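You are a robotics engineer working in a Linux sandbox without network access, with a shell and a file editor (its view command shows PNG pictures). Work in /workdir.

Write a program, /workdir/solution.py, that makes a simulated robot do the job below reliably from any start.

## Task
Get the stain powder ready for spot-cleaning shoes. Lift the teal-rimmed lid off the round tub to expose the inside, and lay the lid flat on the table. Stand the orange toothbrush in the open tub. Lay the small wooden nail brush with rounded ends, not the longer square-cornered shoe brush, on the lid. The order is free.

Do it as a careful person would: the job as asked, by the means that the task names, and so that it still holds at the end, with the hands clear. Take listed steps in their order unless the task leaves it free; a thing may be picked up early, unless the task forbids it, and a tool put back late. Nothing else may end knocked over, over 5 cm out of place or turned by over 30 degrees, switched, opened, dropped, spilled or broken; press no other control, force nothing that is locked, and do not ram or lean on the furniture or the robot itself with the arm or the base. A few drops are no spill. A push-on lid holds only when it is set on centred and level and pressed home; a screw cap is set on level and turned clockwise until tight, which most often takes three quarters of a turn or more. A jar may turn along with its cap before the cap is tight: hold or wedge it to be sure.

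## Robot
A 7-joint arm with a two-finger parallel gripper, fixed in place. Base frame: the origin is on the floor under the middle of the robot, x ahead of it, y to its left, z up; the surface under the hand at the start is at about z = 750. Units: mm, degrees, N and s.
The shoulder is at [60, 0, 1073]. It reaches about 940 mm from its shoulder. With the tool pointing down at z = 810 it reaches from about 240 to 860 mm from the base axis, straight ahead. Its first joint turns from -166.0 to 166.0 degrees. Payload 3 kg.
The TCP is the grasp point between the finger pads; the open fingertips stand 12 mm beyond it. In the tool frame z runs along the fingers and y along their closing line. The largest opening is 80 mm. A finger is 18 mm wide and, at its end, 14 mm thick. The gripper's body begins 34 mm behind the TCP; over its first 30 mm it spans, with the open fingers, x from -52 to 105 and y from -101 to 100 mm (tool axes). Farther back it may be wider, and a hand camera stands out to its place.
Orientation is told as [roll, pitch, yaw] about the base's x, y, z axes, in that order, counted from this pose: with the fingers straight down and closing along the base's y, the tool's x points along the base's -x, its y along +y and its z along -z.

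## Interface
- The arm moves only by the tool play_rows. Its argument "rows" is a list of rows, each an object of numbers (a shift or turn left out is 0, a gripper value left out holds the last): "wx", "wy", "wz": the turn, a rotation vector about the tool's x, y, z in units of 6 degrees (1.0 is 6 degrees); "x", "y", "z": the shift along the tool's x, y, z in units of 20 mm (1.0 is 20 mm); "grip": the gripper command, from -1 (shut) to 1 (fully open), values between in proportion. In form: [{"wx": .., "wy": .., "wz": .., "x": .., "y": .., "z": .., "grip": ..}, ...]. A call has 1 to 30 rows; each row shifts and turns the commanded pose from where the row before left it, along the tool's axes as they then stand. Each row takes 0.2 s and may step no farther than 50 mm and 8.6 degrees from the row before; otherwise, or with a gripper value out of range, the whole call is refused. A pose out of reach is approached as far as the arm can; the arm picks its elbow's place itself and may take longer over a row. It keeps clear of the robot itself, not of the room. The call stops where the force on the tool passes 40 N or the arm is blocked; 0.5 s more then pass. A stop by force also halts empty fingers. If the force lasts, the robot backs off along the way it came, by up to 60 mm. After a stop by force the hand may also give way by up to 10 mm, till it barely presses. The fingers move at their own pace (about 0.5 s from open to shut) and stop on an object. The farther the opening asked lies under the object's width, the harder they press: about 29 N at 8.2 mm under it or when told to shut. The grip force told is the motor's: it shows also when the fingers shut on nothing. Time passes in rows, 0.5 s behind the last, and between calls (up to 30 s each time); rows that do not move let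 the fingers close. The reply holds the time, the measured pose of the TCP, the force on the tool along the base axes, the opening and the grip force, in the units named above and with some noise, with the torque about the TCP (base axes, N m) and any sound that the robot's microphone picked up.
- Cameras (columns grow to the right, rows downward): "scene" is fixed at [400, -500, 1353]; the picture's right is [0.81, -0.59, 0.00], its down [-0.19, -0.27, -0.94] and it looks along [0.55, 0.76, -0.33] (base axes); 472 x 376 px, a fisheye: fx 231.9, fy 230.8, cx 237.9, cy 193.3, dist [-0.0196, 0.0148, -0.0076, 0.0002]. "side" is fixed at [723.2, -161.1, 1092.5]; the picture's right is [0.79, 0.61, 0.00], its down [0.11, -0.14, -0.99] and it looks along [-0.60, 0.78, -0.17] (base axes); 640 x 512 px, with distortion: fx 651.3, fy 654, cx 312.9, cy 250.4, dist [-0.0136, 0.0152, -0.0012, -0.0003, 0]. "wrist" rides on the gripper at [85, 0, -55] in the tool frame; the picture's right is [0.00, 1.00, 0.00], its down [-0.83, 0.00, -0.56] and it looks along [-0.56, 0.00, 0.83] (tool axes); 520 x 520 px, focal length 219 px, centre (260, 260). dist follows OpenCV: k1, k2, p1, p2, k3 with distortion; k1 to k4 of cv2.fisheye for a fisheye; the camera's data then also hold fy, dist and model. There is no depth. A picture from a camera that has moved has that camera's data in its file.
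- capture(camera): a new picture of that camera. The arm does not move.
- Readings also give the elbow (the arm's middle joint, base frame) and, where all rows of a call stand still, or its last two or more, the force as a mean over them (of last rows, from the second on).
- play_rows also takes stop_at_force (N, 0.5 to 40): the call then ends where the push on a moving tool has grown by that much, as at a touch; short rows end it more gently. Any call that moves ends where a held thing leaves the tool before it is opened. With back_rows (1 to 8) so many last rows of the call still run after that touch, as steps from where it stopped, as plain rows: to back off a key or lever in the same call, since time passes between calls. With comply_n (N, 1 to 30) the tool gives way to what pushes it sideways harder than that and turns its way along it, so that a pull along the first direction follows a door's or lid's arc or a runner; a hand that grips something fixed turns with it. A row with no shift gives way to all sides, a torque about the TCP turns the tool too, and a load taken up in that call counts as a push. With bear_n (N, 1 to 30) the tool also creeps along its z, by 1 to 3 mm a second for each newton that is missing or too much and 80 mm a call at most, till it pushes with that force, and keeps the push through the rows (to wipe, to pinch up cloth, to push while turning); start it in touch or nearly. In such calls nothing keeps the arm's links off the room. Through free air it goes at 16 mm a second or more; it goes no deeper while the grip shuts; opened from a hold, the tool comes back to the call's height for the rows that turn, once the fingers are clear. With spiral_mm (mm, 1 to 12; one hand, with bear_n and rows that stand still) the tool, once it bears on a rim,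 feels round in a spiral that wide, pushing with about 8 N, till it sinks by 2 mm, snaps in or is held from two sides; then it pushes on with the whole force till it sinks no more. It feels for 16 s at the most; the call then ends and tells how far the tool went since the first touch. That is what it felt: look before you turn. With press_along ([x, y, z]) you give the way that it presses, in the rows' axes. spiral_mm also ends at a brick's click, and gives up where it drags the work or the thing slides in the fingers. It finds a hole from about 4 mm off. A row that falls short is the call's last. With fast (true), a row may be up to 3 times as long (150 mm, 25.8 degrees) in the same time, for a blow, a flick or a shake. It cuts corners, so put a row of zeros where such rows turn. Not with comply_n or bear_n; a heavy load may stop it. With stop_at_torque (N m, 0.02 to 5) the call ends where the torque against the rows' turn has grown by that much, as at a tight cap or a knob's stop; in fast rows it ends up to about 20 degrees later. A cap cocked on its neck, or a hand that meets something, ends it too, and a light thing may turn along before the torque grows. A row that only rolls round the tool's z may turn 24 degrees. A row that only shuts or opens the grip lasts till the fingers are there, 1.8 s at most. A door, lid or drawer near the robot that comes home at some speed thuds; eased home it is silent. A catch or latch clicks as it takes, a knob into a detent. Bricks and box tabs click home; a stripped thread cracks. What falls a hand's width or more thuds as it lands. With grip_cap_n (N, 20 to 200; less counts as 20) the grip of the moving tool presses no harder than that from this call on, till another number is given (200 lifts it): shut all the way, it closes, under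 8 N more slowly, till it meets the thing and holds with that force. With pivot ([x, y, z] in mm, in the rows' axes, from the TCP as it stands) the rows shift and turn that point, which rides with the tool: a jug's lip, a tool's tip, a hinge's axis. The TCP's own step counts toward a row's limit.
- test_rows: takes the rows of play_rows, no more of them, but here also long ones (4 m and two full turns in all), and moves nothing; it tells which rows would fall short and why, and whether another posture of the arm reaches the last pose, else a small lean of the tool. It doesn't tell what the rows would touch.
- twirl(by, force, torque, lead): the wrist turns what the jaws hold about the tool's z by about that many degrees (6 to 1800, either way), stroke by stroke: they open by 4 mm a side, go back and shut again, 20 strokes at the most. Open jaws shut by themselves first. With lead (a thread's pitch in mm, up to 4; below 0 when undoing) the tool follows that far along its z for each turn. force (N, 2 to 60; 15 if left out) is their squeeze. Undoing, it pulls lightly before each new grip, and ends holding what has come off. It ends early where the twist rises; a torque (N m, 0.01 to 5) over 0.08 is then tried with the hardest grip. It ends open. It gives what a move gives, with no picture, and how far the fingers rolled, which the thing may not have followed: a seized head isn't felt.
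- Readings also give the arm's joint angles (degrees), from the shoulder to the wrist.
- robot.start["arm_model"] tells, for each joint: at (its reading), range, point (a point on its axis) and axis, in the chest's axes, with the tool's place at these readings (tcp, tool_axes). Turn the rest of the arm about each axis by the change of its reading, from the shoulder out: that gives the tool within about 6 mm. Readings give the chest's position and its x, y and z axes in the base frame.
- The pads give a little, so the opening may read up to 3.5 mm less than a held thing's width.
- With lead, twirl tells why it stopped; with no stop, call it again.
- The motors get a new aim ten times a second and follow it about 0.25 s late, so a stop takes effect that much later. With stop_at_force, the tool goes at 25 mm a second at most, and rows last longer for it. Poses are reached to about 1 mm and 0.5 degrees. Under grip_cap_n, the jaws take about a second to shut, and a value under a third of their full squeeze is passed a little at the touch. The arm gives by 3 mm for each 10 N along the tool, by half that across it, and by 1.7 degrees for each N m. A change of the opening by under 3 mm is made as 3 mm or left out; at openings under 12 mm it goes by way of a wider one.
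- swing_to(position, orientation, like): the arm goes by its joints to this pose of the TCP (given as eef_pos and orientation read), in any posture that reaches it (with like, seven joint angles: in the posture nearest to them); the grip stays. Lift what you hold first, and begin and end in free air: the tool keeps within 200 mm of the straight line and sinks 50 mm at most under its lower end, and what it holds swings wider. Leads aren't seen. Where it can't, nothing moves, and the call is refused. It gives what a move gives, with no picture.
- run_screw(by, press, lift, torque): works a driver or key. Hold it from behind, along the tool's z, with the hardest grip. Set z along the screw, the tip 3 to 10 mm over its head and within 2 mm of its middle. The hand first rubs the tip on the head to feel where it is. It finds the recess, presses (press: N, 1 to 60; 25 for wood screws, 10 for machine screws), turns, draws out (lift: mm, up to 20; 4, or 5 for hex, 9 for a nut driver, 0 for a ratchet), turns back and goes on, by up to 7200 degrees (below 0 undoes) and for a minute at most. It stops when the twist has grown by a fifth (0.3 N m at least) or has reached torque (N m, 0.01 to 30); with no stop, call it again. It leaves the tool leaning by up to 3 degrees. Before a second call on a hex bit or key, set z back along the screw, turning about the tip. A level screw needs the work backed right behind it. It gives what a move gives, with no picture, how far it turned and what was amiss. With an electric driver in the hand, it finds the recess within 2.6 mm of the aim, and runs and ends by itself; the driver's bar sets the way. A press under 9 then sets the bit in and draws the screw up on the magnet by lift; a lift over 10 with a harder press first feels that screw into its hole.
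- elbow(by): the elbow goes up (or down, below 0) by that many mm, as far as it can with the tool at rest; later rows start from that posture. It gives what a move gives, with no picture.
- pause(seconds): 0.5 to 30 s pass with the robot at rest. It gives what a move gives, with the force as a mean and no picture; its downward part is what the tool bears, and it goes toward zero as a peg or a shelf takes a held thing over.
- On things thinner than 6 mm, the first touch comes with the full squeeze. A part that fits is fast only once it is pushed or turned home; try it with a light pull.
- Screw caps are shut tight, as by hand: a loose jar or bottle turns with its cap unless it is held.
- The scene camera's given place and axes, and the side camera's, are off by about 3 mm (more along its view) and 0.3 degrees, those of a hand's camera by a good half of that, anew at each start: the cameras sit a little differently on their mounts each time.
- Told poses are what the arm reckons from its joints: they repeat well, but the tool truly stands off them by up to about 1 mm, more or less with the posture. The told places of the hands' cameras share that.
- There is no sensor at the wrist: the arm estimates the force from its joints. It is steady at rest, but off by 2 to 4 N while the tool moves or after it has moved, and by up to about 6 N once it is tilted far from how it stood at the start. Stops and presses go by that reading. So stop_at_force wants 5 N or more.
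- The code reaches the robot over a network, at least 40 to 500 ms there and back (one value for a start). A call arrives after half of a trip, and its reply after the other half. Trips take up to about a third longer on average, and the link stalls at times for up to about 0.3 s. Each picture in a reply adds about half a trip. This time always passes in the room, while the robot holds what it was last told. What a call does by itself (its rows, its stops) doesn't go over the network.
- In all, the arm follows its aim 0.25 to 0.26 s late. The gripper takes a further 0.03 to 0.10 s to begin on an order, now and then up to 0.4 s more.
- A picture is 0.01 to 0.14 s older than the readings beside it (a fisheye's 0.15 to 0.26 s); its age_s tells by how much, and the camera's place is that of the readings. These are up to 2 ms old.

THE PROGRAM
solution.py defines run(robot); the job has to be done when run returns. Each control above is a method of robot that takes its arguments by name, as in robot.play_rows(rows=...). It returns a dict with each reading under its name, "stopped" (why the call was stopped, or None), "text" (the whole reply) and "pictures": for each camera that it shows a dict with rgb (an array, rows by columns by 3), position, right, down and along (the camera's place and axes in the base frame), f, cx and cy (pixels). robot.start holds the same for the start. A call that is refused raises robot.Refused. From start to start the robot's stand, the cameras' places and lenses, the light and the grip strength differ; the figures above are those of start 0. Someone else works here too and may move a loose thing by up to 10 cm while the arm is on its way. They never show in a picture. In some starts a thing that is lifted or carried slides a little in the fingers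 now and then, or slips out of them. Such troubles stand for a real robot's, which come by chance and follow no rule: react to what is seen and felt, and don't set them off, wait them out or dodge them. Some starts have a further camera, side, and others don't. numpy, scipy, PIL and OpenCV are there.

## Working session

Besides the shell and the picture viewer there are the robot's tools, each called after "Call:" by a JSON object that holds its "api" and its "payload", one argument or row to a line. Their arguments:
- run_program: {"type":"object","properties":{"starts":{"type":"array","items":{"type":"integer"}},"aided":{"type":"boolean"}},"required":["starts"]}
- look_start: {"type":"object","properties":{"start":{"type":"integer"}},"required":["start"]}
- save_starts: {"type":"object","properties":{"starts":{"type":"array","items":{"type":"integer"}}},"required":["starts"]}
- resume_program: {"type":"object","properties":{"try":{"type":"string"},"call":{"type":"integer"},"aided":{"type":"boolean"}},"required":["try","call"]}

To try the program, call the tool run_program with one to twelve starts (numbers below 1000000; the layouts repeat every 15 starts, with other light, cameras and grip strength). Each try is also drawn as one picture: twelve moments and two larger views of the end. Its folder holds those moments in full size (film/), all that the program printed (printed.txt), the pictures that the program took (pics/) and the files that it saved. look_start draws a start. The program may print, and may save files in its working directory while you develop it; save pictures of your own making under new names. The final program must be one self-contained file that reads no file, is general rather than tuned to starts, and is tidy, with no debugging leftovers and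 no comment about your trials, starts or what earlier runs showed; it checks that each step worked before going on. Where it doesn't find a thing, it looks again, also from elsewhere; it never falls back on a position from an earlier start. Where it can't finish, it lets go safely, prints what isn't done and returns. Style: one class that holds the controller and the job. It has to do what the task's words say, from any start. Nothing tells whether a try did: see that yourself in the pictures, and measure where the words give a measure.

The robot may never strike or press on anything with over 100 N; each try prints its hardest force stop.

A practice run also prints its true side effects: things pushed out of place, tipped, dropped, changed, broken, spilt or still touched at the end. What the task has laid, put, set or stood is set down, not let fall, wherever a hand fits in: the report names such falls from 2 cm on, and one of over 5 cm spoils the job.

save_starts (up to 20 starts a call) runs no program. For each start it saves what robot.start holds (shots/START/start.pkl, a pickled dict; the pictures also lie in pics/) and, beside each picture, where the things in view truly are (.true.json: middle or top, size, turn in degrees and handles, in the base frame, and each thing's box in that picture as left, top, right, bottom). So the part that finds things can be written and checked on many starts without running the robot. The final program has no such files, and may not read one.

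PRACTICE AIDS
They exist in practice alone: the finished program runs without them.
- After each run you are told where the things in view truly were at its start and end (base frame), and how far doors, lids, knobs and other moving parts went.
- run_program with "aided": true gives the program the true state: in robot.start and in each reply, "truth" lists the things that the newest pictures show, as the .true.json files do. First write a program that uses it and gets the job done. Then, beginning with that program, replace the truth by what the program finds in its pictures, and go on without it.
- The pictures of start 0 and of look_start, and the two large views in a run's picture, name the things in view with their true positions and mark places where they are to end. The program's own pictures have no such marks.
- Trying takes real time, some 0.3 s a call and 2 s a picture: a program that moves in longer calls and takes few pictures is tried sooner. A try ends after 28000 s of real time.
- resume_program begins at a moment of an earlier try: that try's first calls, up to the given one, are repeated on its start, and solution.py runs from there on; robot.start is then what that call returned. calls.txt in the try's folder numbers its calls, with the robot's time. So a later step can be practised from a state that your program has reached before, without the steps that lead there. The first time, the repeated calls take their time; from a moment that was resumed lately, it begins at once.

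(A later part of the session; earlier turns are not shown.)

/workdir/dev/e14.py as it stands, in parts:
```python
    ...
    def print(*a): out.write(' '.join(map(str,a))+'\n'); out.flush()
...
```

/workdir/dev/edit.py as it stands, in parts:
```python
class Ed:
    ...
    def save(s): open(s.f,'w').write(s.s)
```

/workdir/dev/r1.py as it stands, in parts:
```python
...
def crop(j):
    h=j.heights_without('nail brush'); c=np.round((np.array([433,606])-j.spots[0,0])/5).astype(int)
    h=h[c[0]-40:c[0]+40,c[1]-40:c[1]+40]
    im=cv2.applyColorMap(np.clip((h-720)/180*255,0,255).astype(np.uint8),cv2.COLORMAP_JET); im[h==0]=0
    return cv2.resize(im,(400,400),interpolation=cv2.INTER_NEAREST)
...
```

View /workdir/dev/m2010.png

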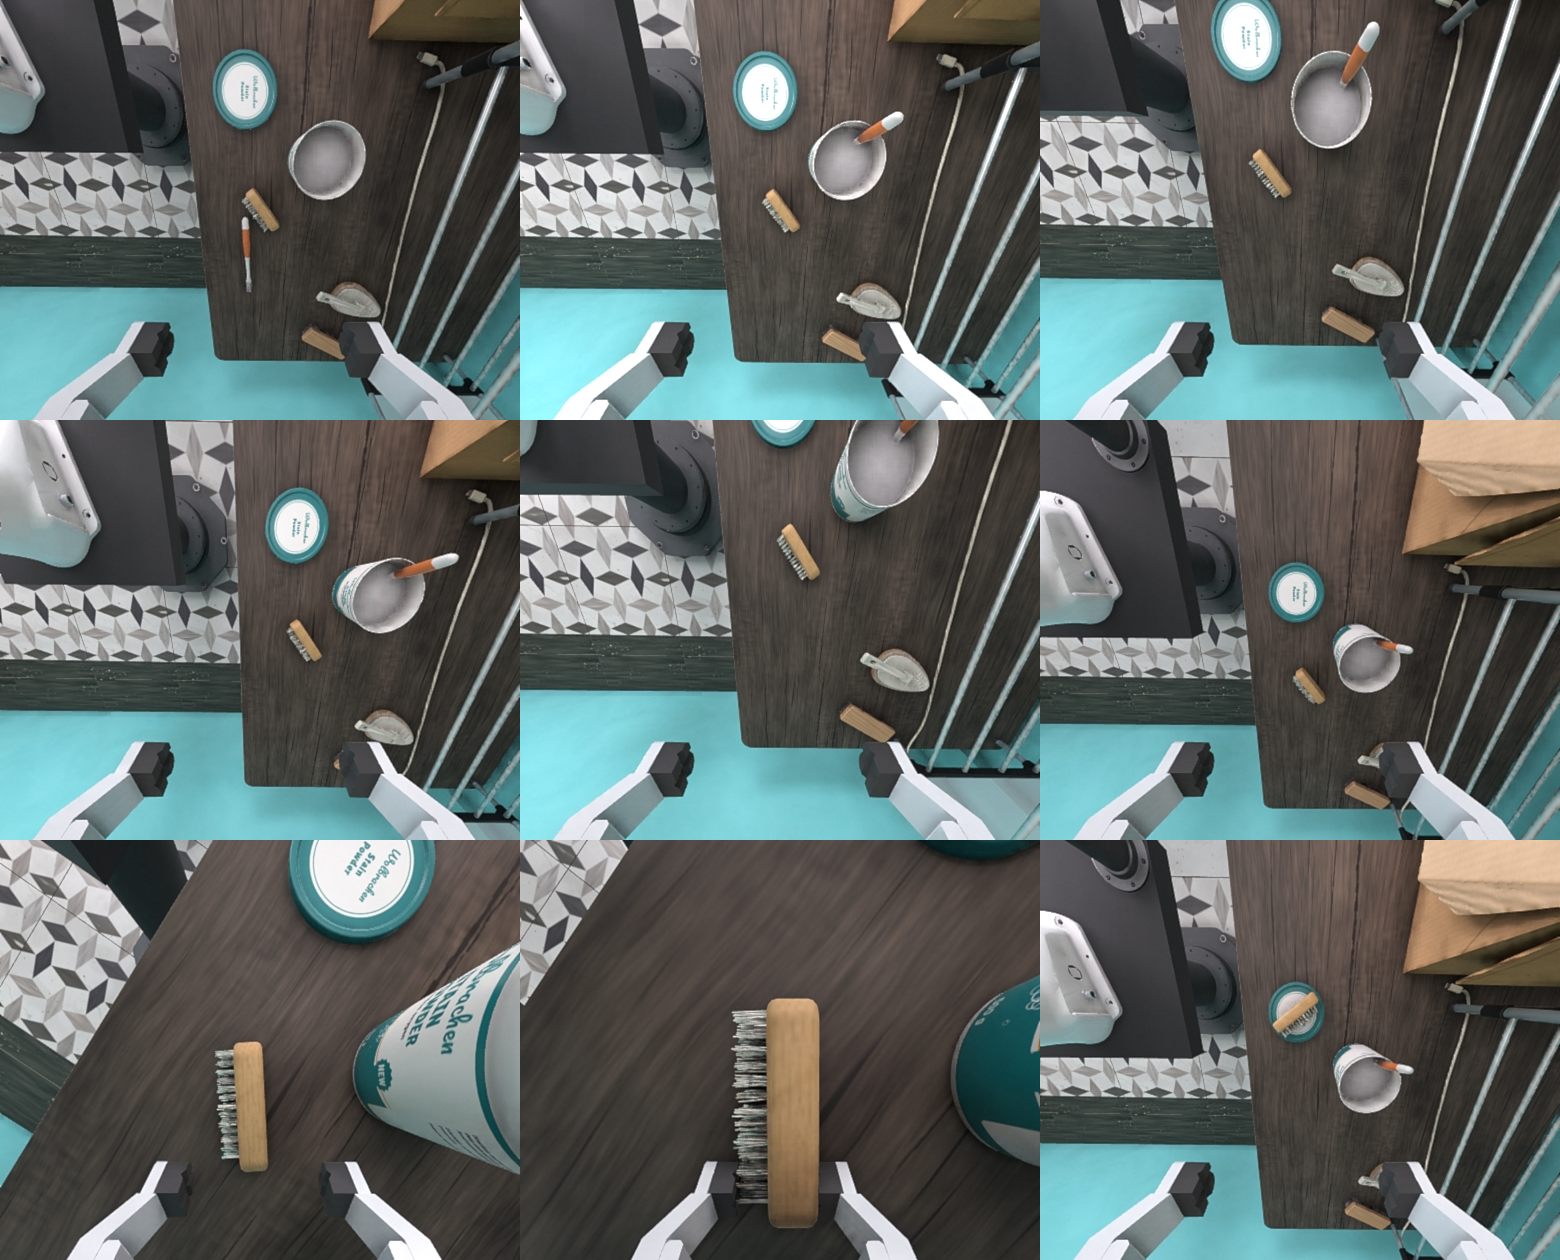

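Call:
{"api": "run_program", "payload": {
  "starts": [2012,2013,2014,2015,2016,2017,2018,2019,2020,2021,2022,2023]
}}

```text
start 2012: the program ran to its end; ended at 175 s after 118 calls; force stops 0; side effects: none; picture: runs/053_start2012/film.png
truly, at the start (base frame, mm): stain powder tub middle [130.0, 570.0, 813.0], turned 0.0 degrees; toothbrush middle [330.0, 450.0, 758.0], turned 0.0 degrees; nail brush middle [310.0, 580.0, 767.0], turned 0.0 degrees; lid middle [130.0, 570.0, 874.0], turned 0.0 degrees; scrubber handle middle [421.0, 661.0, 803.0], turned to 14.9 degrees (shut 0.0, open 80.0)
truly, at the end (base frame, mm): stain powder tub middle [119.0, 575.0, 813.0], turned 1.0 degrees; toothbrush middle [89.0, 590.0, 848.0], turned -25.0 degrees; nail brush middle [54.0, 429.0, 776.0], turned 8.0 degrees; lid middle [54.0, 431.0, 755.0], turned 0.0 degrees; scrubber handle middle [421.0, 661.0, 803.0], turned to 14.9 degrees (shut 0.0, open 80.0)
truly, parts that move: scrubber handle turns from 0 (shut) to 80 (open) degrees: 14.9 at the start, 14.9 to 14.9 on the way, 14.9 at the end; right box flap turns from -255 (shut) to 0 (open) degrees: 0.1 at the start, 0.1 to 0.1 on the way, 0.1 at the end; front box flap turns from -245 (shut) to 0 (open) degrees: 0.1 at the start, 0.1 to 0.1 on the way, 0.1 at the end
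Done: the lid lies on the table.
Done: the nail brush lies on the lid.
Done: the toothbrush stands in the tub.

start 2013: the program ran to its end; ended at 165 s after 118 calls; force stops 0; side effects: none; picture: runs/053_start2013/film.png
truly, at the start (base frame, mm): stain powder tub middle [180.0, 570.0, 813.0], turned 0.0 degrees; toothbrush middle [380.0, 450.0, 758.0], turned 0.0 degrees; nail brush middle [360.0, 580.0, 767.0], turned 0.0 degrees; lid middle [180.0, 570.0, 874.0], turned 0.0 degrees; shoe rack middle [381.0, 896.0, 1148.0], turned 0.0 degrees; black trainer middle [303.0, 924.0, 1282.0], turned 0.0 degrees
truly, at the end (base frame, mm): stain powder tub middle [174.0, 572.0, 813.0], turned 1.0 degrees; toothbrush middle [145.0, 588.0, 848.0], turned -31.0 degrees; nail brush middle [72.0, 445.0, 776.0], turned 6.0 degrees; lid middle [70.0, 449.0, 755.0], turned 2.0 degrees
truly, parts that move: scrubber handle turns from 0 (shut) to 80 (open) degrees: 14.9 at the start, 14.9 to 14.9 on the way, 14.9 at the end; right box flap turns from -255 (shut) to 0 (open) degrees: 0.1 at the start, 0.1 to 0.1 on the way, 0.1 at the end; front box flap turns from -245 (shut) to 0 (open) degrees: 0.1 at the start, 0.1 to 0.1 on the way, 0.1 at the end
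Done: the lid lies on the table.
Done: the nail brush lies on the lid.
Done: the toothbrush stands in the tub.

start 2014: the program ran to its end; ended at 203 s after 135 calls; force stops 0; side effects: none; picture: runs/053_start2014/film.png
truly, at the start (base frame, mm): stain powder tub middle [180.0, 520.0, 813.0], turned 0.0 degrees; toothbrush middle [380.0, 400.0, 758.0], turned 0.0 degrees; nail brush middle [360.0, 530.0, 767.0], turned 0.0 degrees; lid middle [180.0, 520.0, 874.0], turned 0.0 degrees; front box flap middle [-185.0, 580.0, 954.0], turned to 0.1 degrees (shut -245.0, open 0.0); right box flap middle [4.0, 794.0, 955.0], turned to 0.1 degrees (shut -255.0, open 0.0); tan sandal middle [-73.0, 759.0, 971.0], turned 71.0 degrees; charging lead plug middle [19.0, 695.0, 753.0], turned -105.0 degrees; red trainer middle [-188.0, 804.0, 943.0], turned 76.0 degrees
truly, at the end (base frame, mm): stain powder tub middle [172.0, 524.0, 813.0], turned -1.0 degrees; toothbrush middle [143.0, 541.0, 848.0], turned -31.0 degrees; nail brush middle [106.0, 384.0, 776.0], turned 0.0 degrees; lid middle [100.0, 386.0, 755.0], turned -2.0 degrees; right box flap middle [4.0, 794.0, 955.0], turned to 0.1 degrees (shut -255.0, open 0.0); shoe rack middle [381.0, 846.0, 1148.0], turned 0.0 degrees; black trainer middle [303.0, 874.0, 1282.0], turned 0.0 degrees; scrubber handle middle [471.0, 611.0, 803.0], turned to 14.9 degrees (shut 0.0, open 80.0); front box flap middle [-185.0, 580.0, 954.0], turned to 0.1 degrees (shut -245.0, open 0.0); tan sandal middle [-73.0, 759.0, 971.0], turned 71.0 degrees
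truly, parts that move: front box flap turns from -245 (shut) to 0 (open) degrees: 0.1 at the start, 0.1 to 0.1 on the way, 0.1 at the end; right box flap turns from -255 (shut) to 0 (open) degrees: 0.1 at the start, 0.1 to 0.1 on the way, 0.1 at the end; scrubber handle turns from 0 (shut) to 80 (open) degrees: 14.9 at the start, 14.9 to 14.9 on the way, 14.9 at the end
Trouble: the nail brush is no longer where it was
Done: the lid lies on the table.
Done: the nail brush lies on the lid.
Done: the toothbrush stands in the tub.

start 2015: the program ran to its end; ended at 185 s after 133 calls; force stops 0; side effects: none; picture: runs/053_start2015/film.png
truly, at the start (base frame, mm): stain powder tub middle [130.0, 570.0, 813.0], turned 0.0 degrees; toothbrush middle [330.0, 450.0, 758.0], turned 0.0 degrees; nail brush middle [310.0, 580.0, 767.0], turned 0.0 degrees; lid middle [130.0, 570.0, 874.0], turned 0.0 degrees; front box flap middle [-235.0, 630.0, 954.0], turned to 0.1 degrees (shut -245.0, open 0.0)
truly, at the end (base frame, mm): stain powder tub middle [120.0, 574.0, 813.0], turned 0.0 degrees; toothbrush middle [90.0, 587.0, 847.0], turned -26.0 degrees; nail brush middle [57.0, 433.0, 776.0], turned 8.0 degrees; lid middle [55.0, 432.0, 755.0], turned 0.0 degrees; scrubber handle middle [421.0, 661.0, 803.0], turned to 14.9 degrees (shut 0.0, open 80.0)
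truly, parts that move: front box flap turns from -245 (shut) to 0 (open) degrees: 0.1 at the start, 0.1 to 0.1 on the way, 0.1 at the end; scrubber handle turns from 0 (shut) to 80 (open) degrees: 14.9 at the start, 14.9 to 14.9 on the way, 14.9 at the end; right box flap turns from -255 (shut) to 0 (open) degrees: 0.1 at the start, 0.1 to 0.1 on the way, 0.1 at the end
Trouble: the nail brush is no longer where it was
Done: the lid lies on the table.
Done: the nail brush lies on the lid.
Done: the toothbrush stands in the tub.

start 2016: the program ran to its end; ended at 200 s after 117 calls; force stops 0; side effects: none; picture: runs/053_start2016/film.png
truly, at the start (base frame, mm): stain powder tub middle [180.0, 570.0, 813.0], turned 0.0 degrees; toothbrush middle [380.0, 450.0, 758.0], turned 0.0 degrees; nail brush middle [360.0, 580.0, 767.0], turned 0.0 degrees; lid middle [180.0, 570.0, 874.0], turned 0.0 degrees
truly, at the end (base frame, mm): stain powder tub middle [172.0, 574.0, 813.0], turned 0.0 degrees; toothbrush middle [142.0, 589.0, 848.0], turned -32.0 degrees; nail brush middle [72.0, 447.0, 776.0], turned 6.0 degrees; lid middle [69.0, 446.0, 755.0], turned 0.0 degrees
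truly, parts that move: scrubber handle turns from 0 (shut) to 80 (open) degrees: 14.9 at the start, 14.9 to 14.9 on the way, 14.9 at the end; right box flap turns from -255 (shut) to 0 (open) degrees: 0.1 at the start, 0.1 to 0.1 on the way, 0.1 at the end; front box flap turns from -245 (shut) to 0 (open) degrees: 0.1 at the start, 0.1 to 0.1 on the way, 0.1 at the end
Done: the lid lies on the table.
Done: the nail brush lies on the lid.
Done: the toothbrush stands in the tub.

start 2017: the program ran to its end; ended at 248 s after 181 calls; force stops 0; side effects: none; picture: runs/053_start2017/film.png
truly, at the start (base frame, mm): stain powder tub middle [180.0, 520.0, 813.0], turned 0.0 degrees; toothbrush middle [380.0, 400.0, 758.0], turned 0.0 degrees; nail brush middle [360.0, 530.0, 767.0], turned 0.0 degrees; lid middle [180.0, 520.0, 874.0], turned 0.0 degrees; front box flap middle [-185.0, 580.0, 954.0], turned to 0.1 degrees (shut -245.0, open 0.0); tan sandal middle [-73.0, 759.0, 971.0], turned 71.0 degrees; red trainer middle [-188.0, 804.0, 943.0], turned 76.0 degrees; right box flap middle [4.0, 794.0, 955.0], turned to 0.1 degrees (shut -255.0, open 0.0); navy deck shoe middle [-295.0, 722.0, 879.0], turned -85.0 degrees; black trainer middle [-228.0, 827.0, 1009.0], turned 78.0 degrees; cardboard box middle [-187.0, 786.0, 894.0], turned 0.0 degrees
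truly, at the end (base frame, mm): stain powder tub middle [172.0, 522.0, 813.0], turned 1.0 degrees; toothbrush middle [144.0, 541.0, 848.0], turned -31.0 degrees; nail brush middle [85.0, 384.0, 776.0], turned 2.0 degrees; lid middle [87.0, 385.0, 755.0], turned 2.0 degrees; right box flap middle [4.0, 794.0, 955.0], turned to 0.1 degrees (shut -255.0, open 0.0); shoe rack middle [381.0, 846.0, 1148.0], turned 0.0 degrees; black trainer middle [303.0, 874.0, 1282.0], turned 0.0 degrees; front box flap middle [-185.0, 580.0, 954.0], turned to 0.1 degrees (shut -245.0, open 0.0); scrubber handle middle [471.0, 611.0, 803.0], turned to 14.9 degrees (shut 0.0, open 80.0); tan sandal middle [-73.0, 759.0, 971.0], turned 71.0 degrees
truly, parts that move: front box flap turns from -245 (shut) to 0 (open) degrees: 0.1 at the start, 0.1 to 0.1 on the way, 0.1 at the end; right box flap turns from -255 (shut) to 0 (open) degrees: 0.1 at the start, 0.1 to 0.1 on the way, 0.1 at the end; scrubber handle turns from 0 (shut) to 80 (open) degrees: 14.9 at the start, 14.9 to 14.9 on the way, 14.9 at the end
Trouble: stopped in row 4: the held thing left the tool; the commanded pose is now the measured one
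Trouble: stopped in row 5: the held thing left the tool; the commanded pose is now the measured one
Trouble: the toothbrush is no longer where it was
Done: the lid lies on the table.
Done: the nail brush lies on the lid.
Done: the toothbrush stands in the tub.

start 2018: the program ran to its end; ended at 160 s after 117 calls; force stops 0; side effects: none; picture: runs/053_start2018/film.png
truly, at the start (base frame, mm): stain powder tub middle [130.0, 570.0, 813.0], turned 0.0 degrees; toothbrush middle [330.0, 450.0, 758.0], turned 0.0 degrees; nail brush middle [310.0, 580.0, 767.0], turned 0.0 degrees; lid middle [130.0, 570.0, 874.0], turned 0.0 degrees
truly, at the end (base frame, mm): stain powder tub middle [122.0, 575.0, 813.0], turned 1.0 degrees; toothbrush middle [93.0, 591.0, 848.0], turned -26.0 degrees; nail brush middle [52.0, 428.0, 776.0], turned 8.0 degrees; lid middle [55.0, 431.0, 755.0], turned -1.0 degrees; scrubber handle middle [421.0, 661.0, 803.0], turned to 14.9 degrees (shut 0.0, open 80.0)
truly, parts that move: scrubber handle turns from 0 (shut) to 80 (open) degrees: 14.9 at the start, 14.9 to 14.9 on the way, 14.9 at the end; right box flap turns from -255 (shut) to 0 (open) degrees: 0.1 at the start, 0.1 to 0.1 on the way, 0.1 at the end; front box flap turns from -245 (shut) to 0 (open) degrees: 0.1 at the start, 0.1 to 0.1 on the way, 0.1 at the end
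Done: the lid lies on the table.
Done: the nail brush lies on the lid.
Done: the toothbrush stands in the tub.

start 2019: the program ran to its end; ended at 215 s after 162 calls; force stops 0; side effects: none; picture: runs/053_start2019/film.png
truly, at the start (base frame, mm): stain powder tub middle [130.0, 570.0, 813.0], turned 0.0 degrees; toothbrush middle [330.0, 450.0, 758.0], turned 0.0 degrees; nail brush middle [310.0, 580.0, 767.0], turned 0.0 degrees; lid middle [130.0, 570.0, 874.0], turned 0.0 degrees; scrubber handle middle [421.0, 661.0, 803.0], turned to 14.9 degrees (shut 0.0, open 80.0)
truly, at the end (base frame, mm): stain powder tub middle [116.0, 575.0, 813.0], turned -2.0 degrees; toothbrush middle [85.0, 590.0, 848.0], turned -26.0 degrees; nail brush middle [55.0, 434.0, 776.0], turned 8.0 degrees; lid middle [53.0, 431.0, 755.0], turned 1.0 degrees; scrubber handle middle [421.0, 661.0, 803.0], turned to 14.9 degrees (shut 0.0, open 80.0)
truly, parts that move: scrubber handle turns from 0 (shut) to 80 (open) degrees: 14.9 at the start, 14.9 to 14.9 on the way, 14.9 at the end; right box flap turns from -255 (shut) to 0 (open) degrees: 0.1 at the start, 0.1 to 0.1 on the way, 0.1 at the end; front box flap turns from -245 (shut) to 0 (open) degrees: 0.1 at the start, 0.1 to 0.1 on the way, 0.1 at the end
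Trouble: stopped in row 4: the held thing left the tool; the commanded pose is now the measured one
Trouble: stopped in row 5: the held thing left the tool; the commanded pose is now the measured one
Done: the lid lies on the table.
Done: the nail brush lies on the lid.
Done: the toothbrush stands in the tub.

start 2020: the program ran to its end; ended at 197 s after 117 calls; force stops 0; side effects: none; picture: runs/053_start2020/film.png
truly, at the start (base frame, mm): stain powder tub middle [130.0, 570.0, 813.0], turned 0.0 degrees; toothbrush middle [330.0, 450.0, 758.0], turned 0.0 degrees; nail brush middle [310.0, 580.0, 767.0], turned 0.0 degrees; lid middle [130.0, 570.0, 874.0], turned 0.0 degrees; shoe rack middle [331.0, 896.0, 1148.0], turned 0.0 degrees; scrubber handle middle [421.0, 661.0, 803.0], turned to 14.9 degrees (shut 0.0, open 80.0); black trainer middle [253.0, 924.0, 1282.0], turned 0.0 degrees; right box flap middle [-46.0, 844.0, 955.0], turned to 0.1 degrees (shut -255.0, open 0.0)
truly, at the end (base frame, mm): stain powder tub middle [117.0, 575.0, 813.0], turned -1.0 degrees; toothbrush middle [85.0, 589.0, 848.0], turned -26.0 degrees; nail brush middle [53.0, 433.0, 776.0], turned 9.0 degrees; lid middle [53.0, 431.0, 755.0], turned 1.0 degrees; scrubber handle middle [421.0, 661.0, 803.0], turned to 14.9 degrees (shut 0.0, open 80.0)
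truly, parts that move: scrubber handle turns from 0 (shut) to 80 (open) degrees: 14.9 at the start, 14.9 to 14.9 on the way, 14.9 at the end; right box flap turns from -255 (shut) to 0 (open) degrees: 0.1 at the start, 0.1 to 0.1 on the way, 0.1 at the end; front box flap turns from -245 (shut) to 0 (open) degrees: 0.1 at the start, 0.1 to 0.1 on the way, 0.1 at the end
Done: the lid lies on the table.
Done: the nail brush lies on the lid.
Done: the toothbrush stands in the tub.

start 2021: the program ran to its end; ended at 358 s after 268 calls; force stops 0; side effects: none; picture: runs/053_start2021/film.png
truly, at the start (base frame, mm): stain powder tub middle [130.0, 570.0, 813.0], turned 0.0 degrees; toothbrush middle [330.0, 450.0, 758.0], turned 0.0 degrees; nail brush middle [310.0, 580.0, 767.0], turned 0.0 degrees; lid middle [130.0, 570.0, 874.0], turned 0.0 degrees; front box flap middle [-235.0, 630.0, 954.0], turned to 0.1 degrees (shut -245.0, open 0.0)
truly, at the end (base frame, mm): stain powder tub middle [119.0, 575.0, 813.0], turned -1.0 degrees; toothbrush middle [89.0, 590.0, 848.0], turned -28.0 degrees; nail brush middle [53.0, 433.0, 776.0], turned 8.0 degrees; lid middle [53.0, 432.0, 755.0], turned -1.0 degrees
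truly, parts that move: front box flap turns from -245 (shut) to 0 (open) degrees: 0.1 at the start, 0.1 to 0.1 on the way, 0.1 at the end; scrubber handle turns from 0 (shut) to 80 (open) degrees: 14.9 at the start, 14.9 to 14.9 on the way, 14.9 at the end; right box flap turns from -255 (shut) to 0 (open) degrees: 0.1 at the start, 0.1 to 0.1 on the way, 0.1 at the end
Trouble: something is in the way at the nail brush
Trouble: stopped in row 5: the held thing left the tool; the commanded pose is now the measured one
Trouble: stopped in row 3: the held thing left the tool; the commanded pose is now the measured one
Trouble: the hand has no room at the toothbrush
Trouble: the hand has no room at the toothbrush
Trouble: stopped in row 5: the held thing left the tool; the commanded pose is now the measured one
Done: the lid lies on the table.
Done: the nail brush lies on the lid.
Done: the toothbrush stands in the tub.

start 2022: the program ran to its end; ended at 158 s after 118 calls; force stops 0; side effects: none; picture: runs/053_start2022/film.png
truly, at the start (base frame, mm): stain powder tub middle [130.0, 570.0, 813.0], turned 0.0 degrees; toothbrush middle [330.0, 450.0, 758.0], turned 0.0 degrees; nail brush middle [310.0, 580.0, 767.0], turned 0.0 degrees; lid middle [130.0, 570.0, 874.0], turned 0.0 degrees; front box flap middle [-235.0, 630.0, 954.0], turned to 0.1 degrees (shut -245.0, open 0.0)
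truly, at the end (base frame, mm): stain powder tub middle [124.0, 573.0, 813.0], turned 1.0 degrees; toothbrush middle [94.0, 588.0, 848.0], turned -25.0 degrees; nail brush middle [54.0, 432.0, 776.0], turned 8.0 degrees; lid middle [55.0, 432.0, 755.0], turned 0.0 degrees; scrubber handle middle [421.0, 661.0, 803.0], turned to 14.9 degrees (shut 0.0, open 80.0)
truly, parts that move: front box flap turns from -245 (shut) to 0 (open) degrees: 0.1 at the start, 0.1 to 0.1 on the way, 0.1 at the end; scrubber handle turns from 0 (shut) to 80 (open) degrees: 14.9 at the start, 14.9 to 14.9 on the way, 14.9 at the end; right box flap turns from -255 (shut) to 0 (open) degrees: 0.1 at the start, 0.1 to 0.1 on the way, 0.1 at the end
Done: the lid lies on the table.
Done: the nail brush lies on the lid.
Done: the toothbrush stands in the tub.

start 2023: the program ran to its end; ended at 154 s after 117 calls; force stops 0; side effects: none; picture: runs/053_start2023/film.png
truly, at the start (base frame, mm): stain powder tub middle [130.0, 570.0, 813.0], turned 0.0 degrees; toothbrush middle [330.0, 450.0, 758.0], turned 0.0 degrees; nail brush middle [310.0, 580.0, 767.0], turned 0.0 degrees; lid middle [130.0, 570.0, 874.0], turned 0.0 degrees; front box flap middle [-235.0, 630.0, 954.0], turned to 0.1 degrees (shut -245.0, open 0.0); tan sandal middle [-123.0, 809.0, 971.0], turned 71.0 degrees
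truly, at the end (base frame, mm): stain powder tub middle [123.0, 573.0, 813.0], turned 0.0 degrees; toothbrush middle [94.0, 589.0, 848.0], turned -25.0 degrees; nail brush middle [56.0, 433.0, 776.0], turned 8.0 degrees; lid middle [54.0, 431.0, 755.0], turned 0.0 degrees; scrubber handle middle [421.0, 661.0, 803.0], turned to 14.9 degrees (shut 0.0, open 80.0)
truly, parts that move: front box flap turns from -245 (shut) to 0 (open) degrees: 0.1 at the start, 0.1 to 0.1 on the way, 0.1 at the end; scrubber handle turns from 0 (shut) to 80 (open) degrees: 14.9 at the start, 14.9 to 14.9 on the way, 14.9 at the end; right box flap turns from -255 (shut) to 0 (open) degrees: 0.1 at the start, 0.1 to 0.1 on the way, 0.1 at the end
Done: the lid lies on the table.
Done: the nail brush lies on the lid.
Done: the toothbrush stands in the tub.
```

```bash
cd /workdir && ls runs/053_start2021/pics | grep wrist.png | tr '\n' ' '; echo; python -c "
from PIL import Image, ImageDraw
import glob
fs=sorted(glob.glob('runs/053_start2021/pics/*_wrist.png'))[6:]
print(len(fs))
fs=fs[:48]
W=Image.new('RGB',(260*8,210*6))
for i,f in enumerate(fs):
    im=Image.open(f).crop((0,0,520,420)).resize((260,210))
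    ImageDraw.Draw(im).text((3,3),f.split('/')[-1][:3],fill=(255,255,0))
    W.paste(im,((i%8)*260,(i//8)*210))
W.save('dev/m2021.png')
"
```

```text
000_wrist.png 006_wrist.png 008_wrist.png 010_wrist.png 012_wrist.png 015_wrist.png 062_wrist.png 065_wrist.png 067_wrist.png 069_wrist.png 074_wrist.png 077_wrist.png 086_wrist.png 088_wrist.png 090_wrist.png 092_wrist.png 098_wrist.png 100_wrist.png 105_wrist.png 114_wrist.png 116_wrist.png 119_wrist.png 121_wrist.png 126_wrist.png 128_wrist.png 131_wrist.png 139_wrist.png 148_wrist.png 150_wrist.png 153_wrist.png 155_wrist.png 159_wrist.png 161_wrist.png 166_wrist.png 176_wrist.png 178_wrist.png 180_wrist.png 182_wrist.png 187_wrist.png 194_wrist.png 196_wrist.png 198_wrist.png 200_wrist.png 204_wrist.png 211_wrist.png 213_wrist.png 215_wrist.png 217_wrist.png 222_wrist.png 224_wrist.png 227_wrist.png 238_wrist.png 241_wrist.png 243_wrist.png 245_wrist.png 249_wrist.png 251_wrist.png 256_wrist.png 264_wrist.png 266_wrist.png 268_wrist.png 271_wrist.png 275_wrist.png 277_wrist.png 281_wrist.png 286_wrist.png 288_wrist.png 301_wrist.png 303_wrist.png 305_wrist.png 307_wrist.png 
65
```

View /workdir/dev/m2021.png

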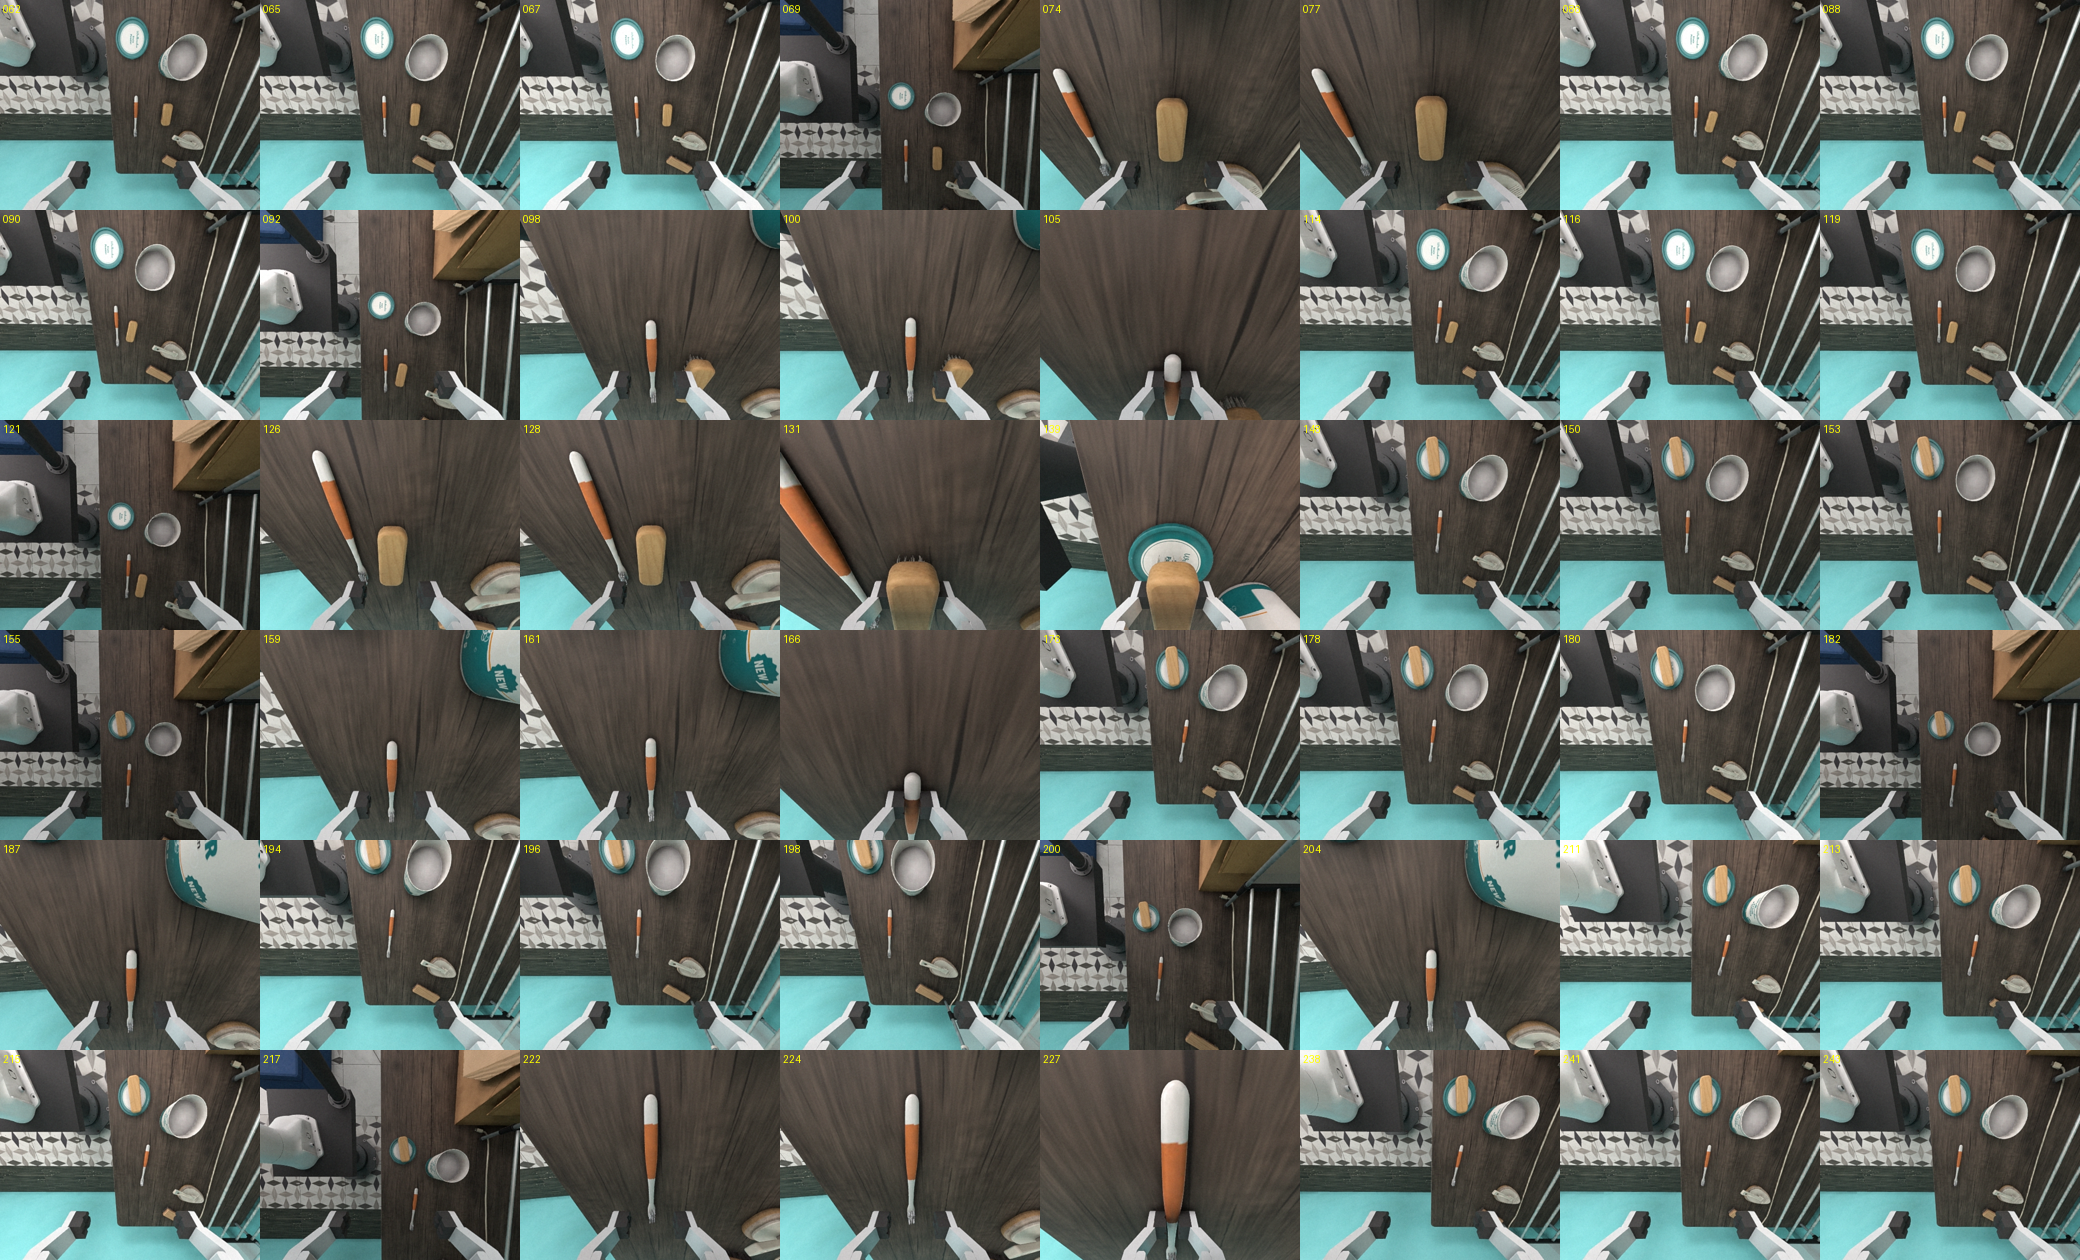

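```bash
cd /workdir && for d in runs/052_* runs/053_*; do cmp -s solution.py $d/solution.py || echo "differs $d"; done; ls -d runs/052_* runs/053_* | wc -l
cat runs/05[23]_*/printed.txt | sed -E 's/in row [0-9]+//' | sort | uniq -c | sort -rn
echo "tries with slips: $(grep -l 'left the tool' runs/05[23]_*/printed.txt | wc -l)"
echo "tries with a thing elsewhere: $(grep -l 'no longer where' runs/05[23]_*/printed.txt | wc -l)"
echo "tries with no room: $(grep -l 'no room' runs/05[23]_*/printed.txt | wc -l)"
grep -nE "truth|open\(|pickle|imwrite|json" solution.py
```

```text
24
     24 Done: the toothbrush stands in the tub.
     24 Done: the nail brush lies on the lid.
     24 Done: the lid lies on the table.
     12 Trouble: stopped : the held thing left the tool; the commanded pose is now the measured one
      6 Trouble: the nail brush is no longer where it was
      4 Trouble: the hand has no room at the nail brush
      2 Trouble: the hand has no room at the toothbrush
      1 Trouble: the toothbrush is no longer where it was
      1 Trouble: the fingers missed the toothbrush
      1 Trouble: the fingers missed the lid's edge
      1 Trouble: something is in the way at the nail brush
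tries with slips: 6
tries with a thing elsewhere: 7
tries with no room: 2
```

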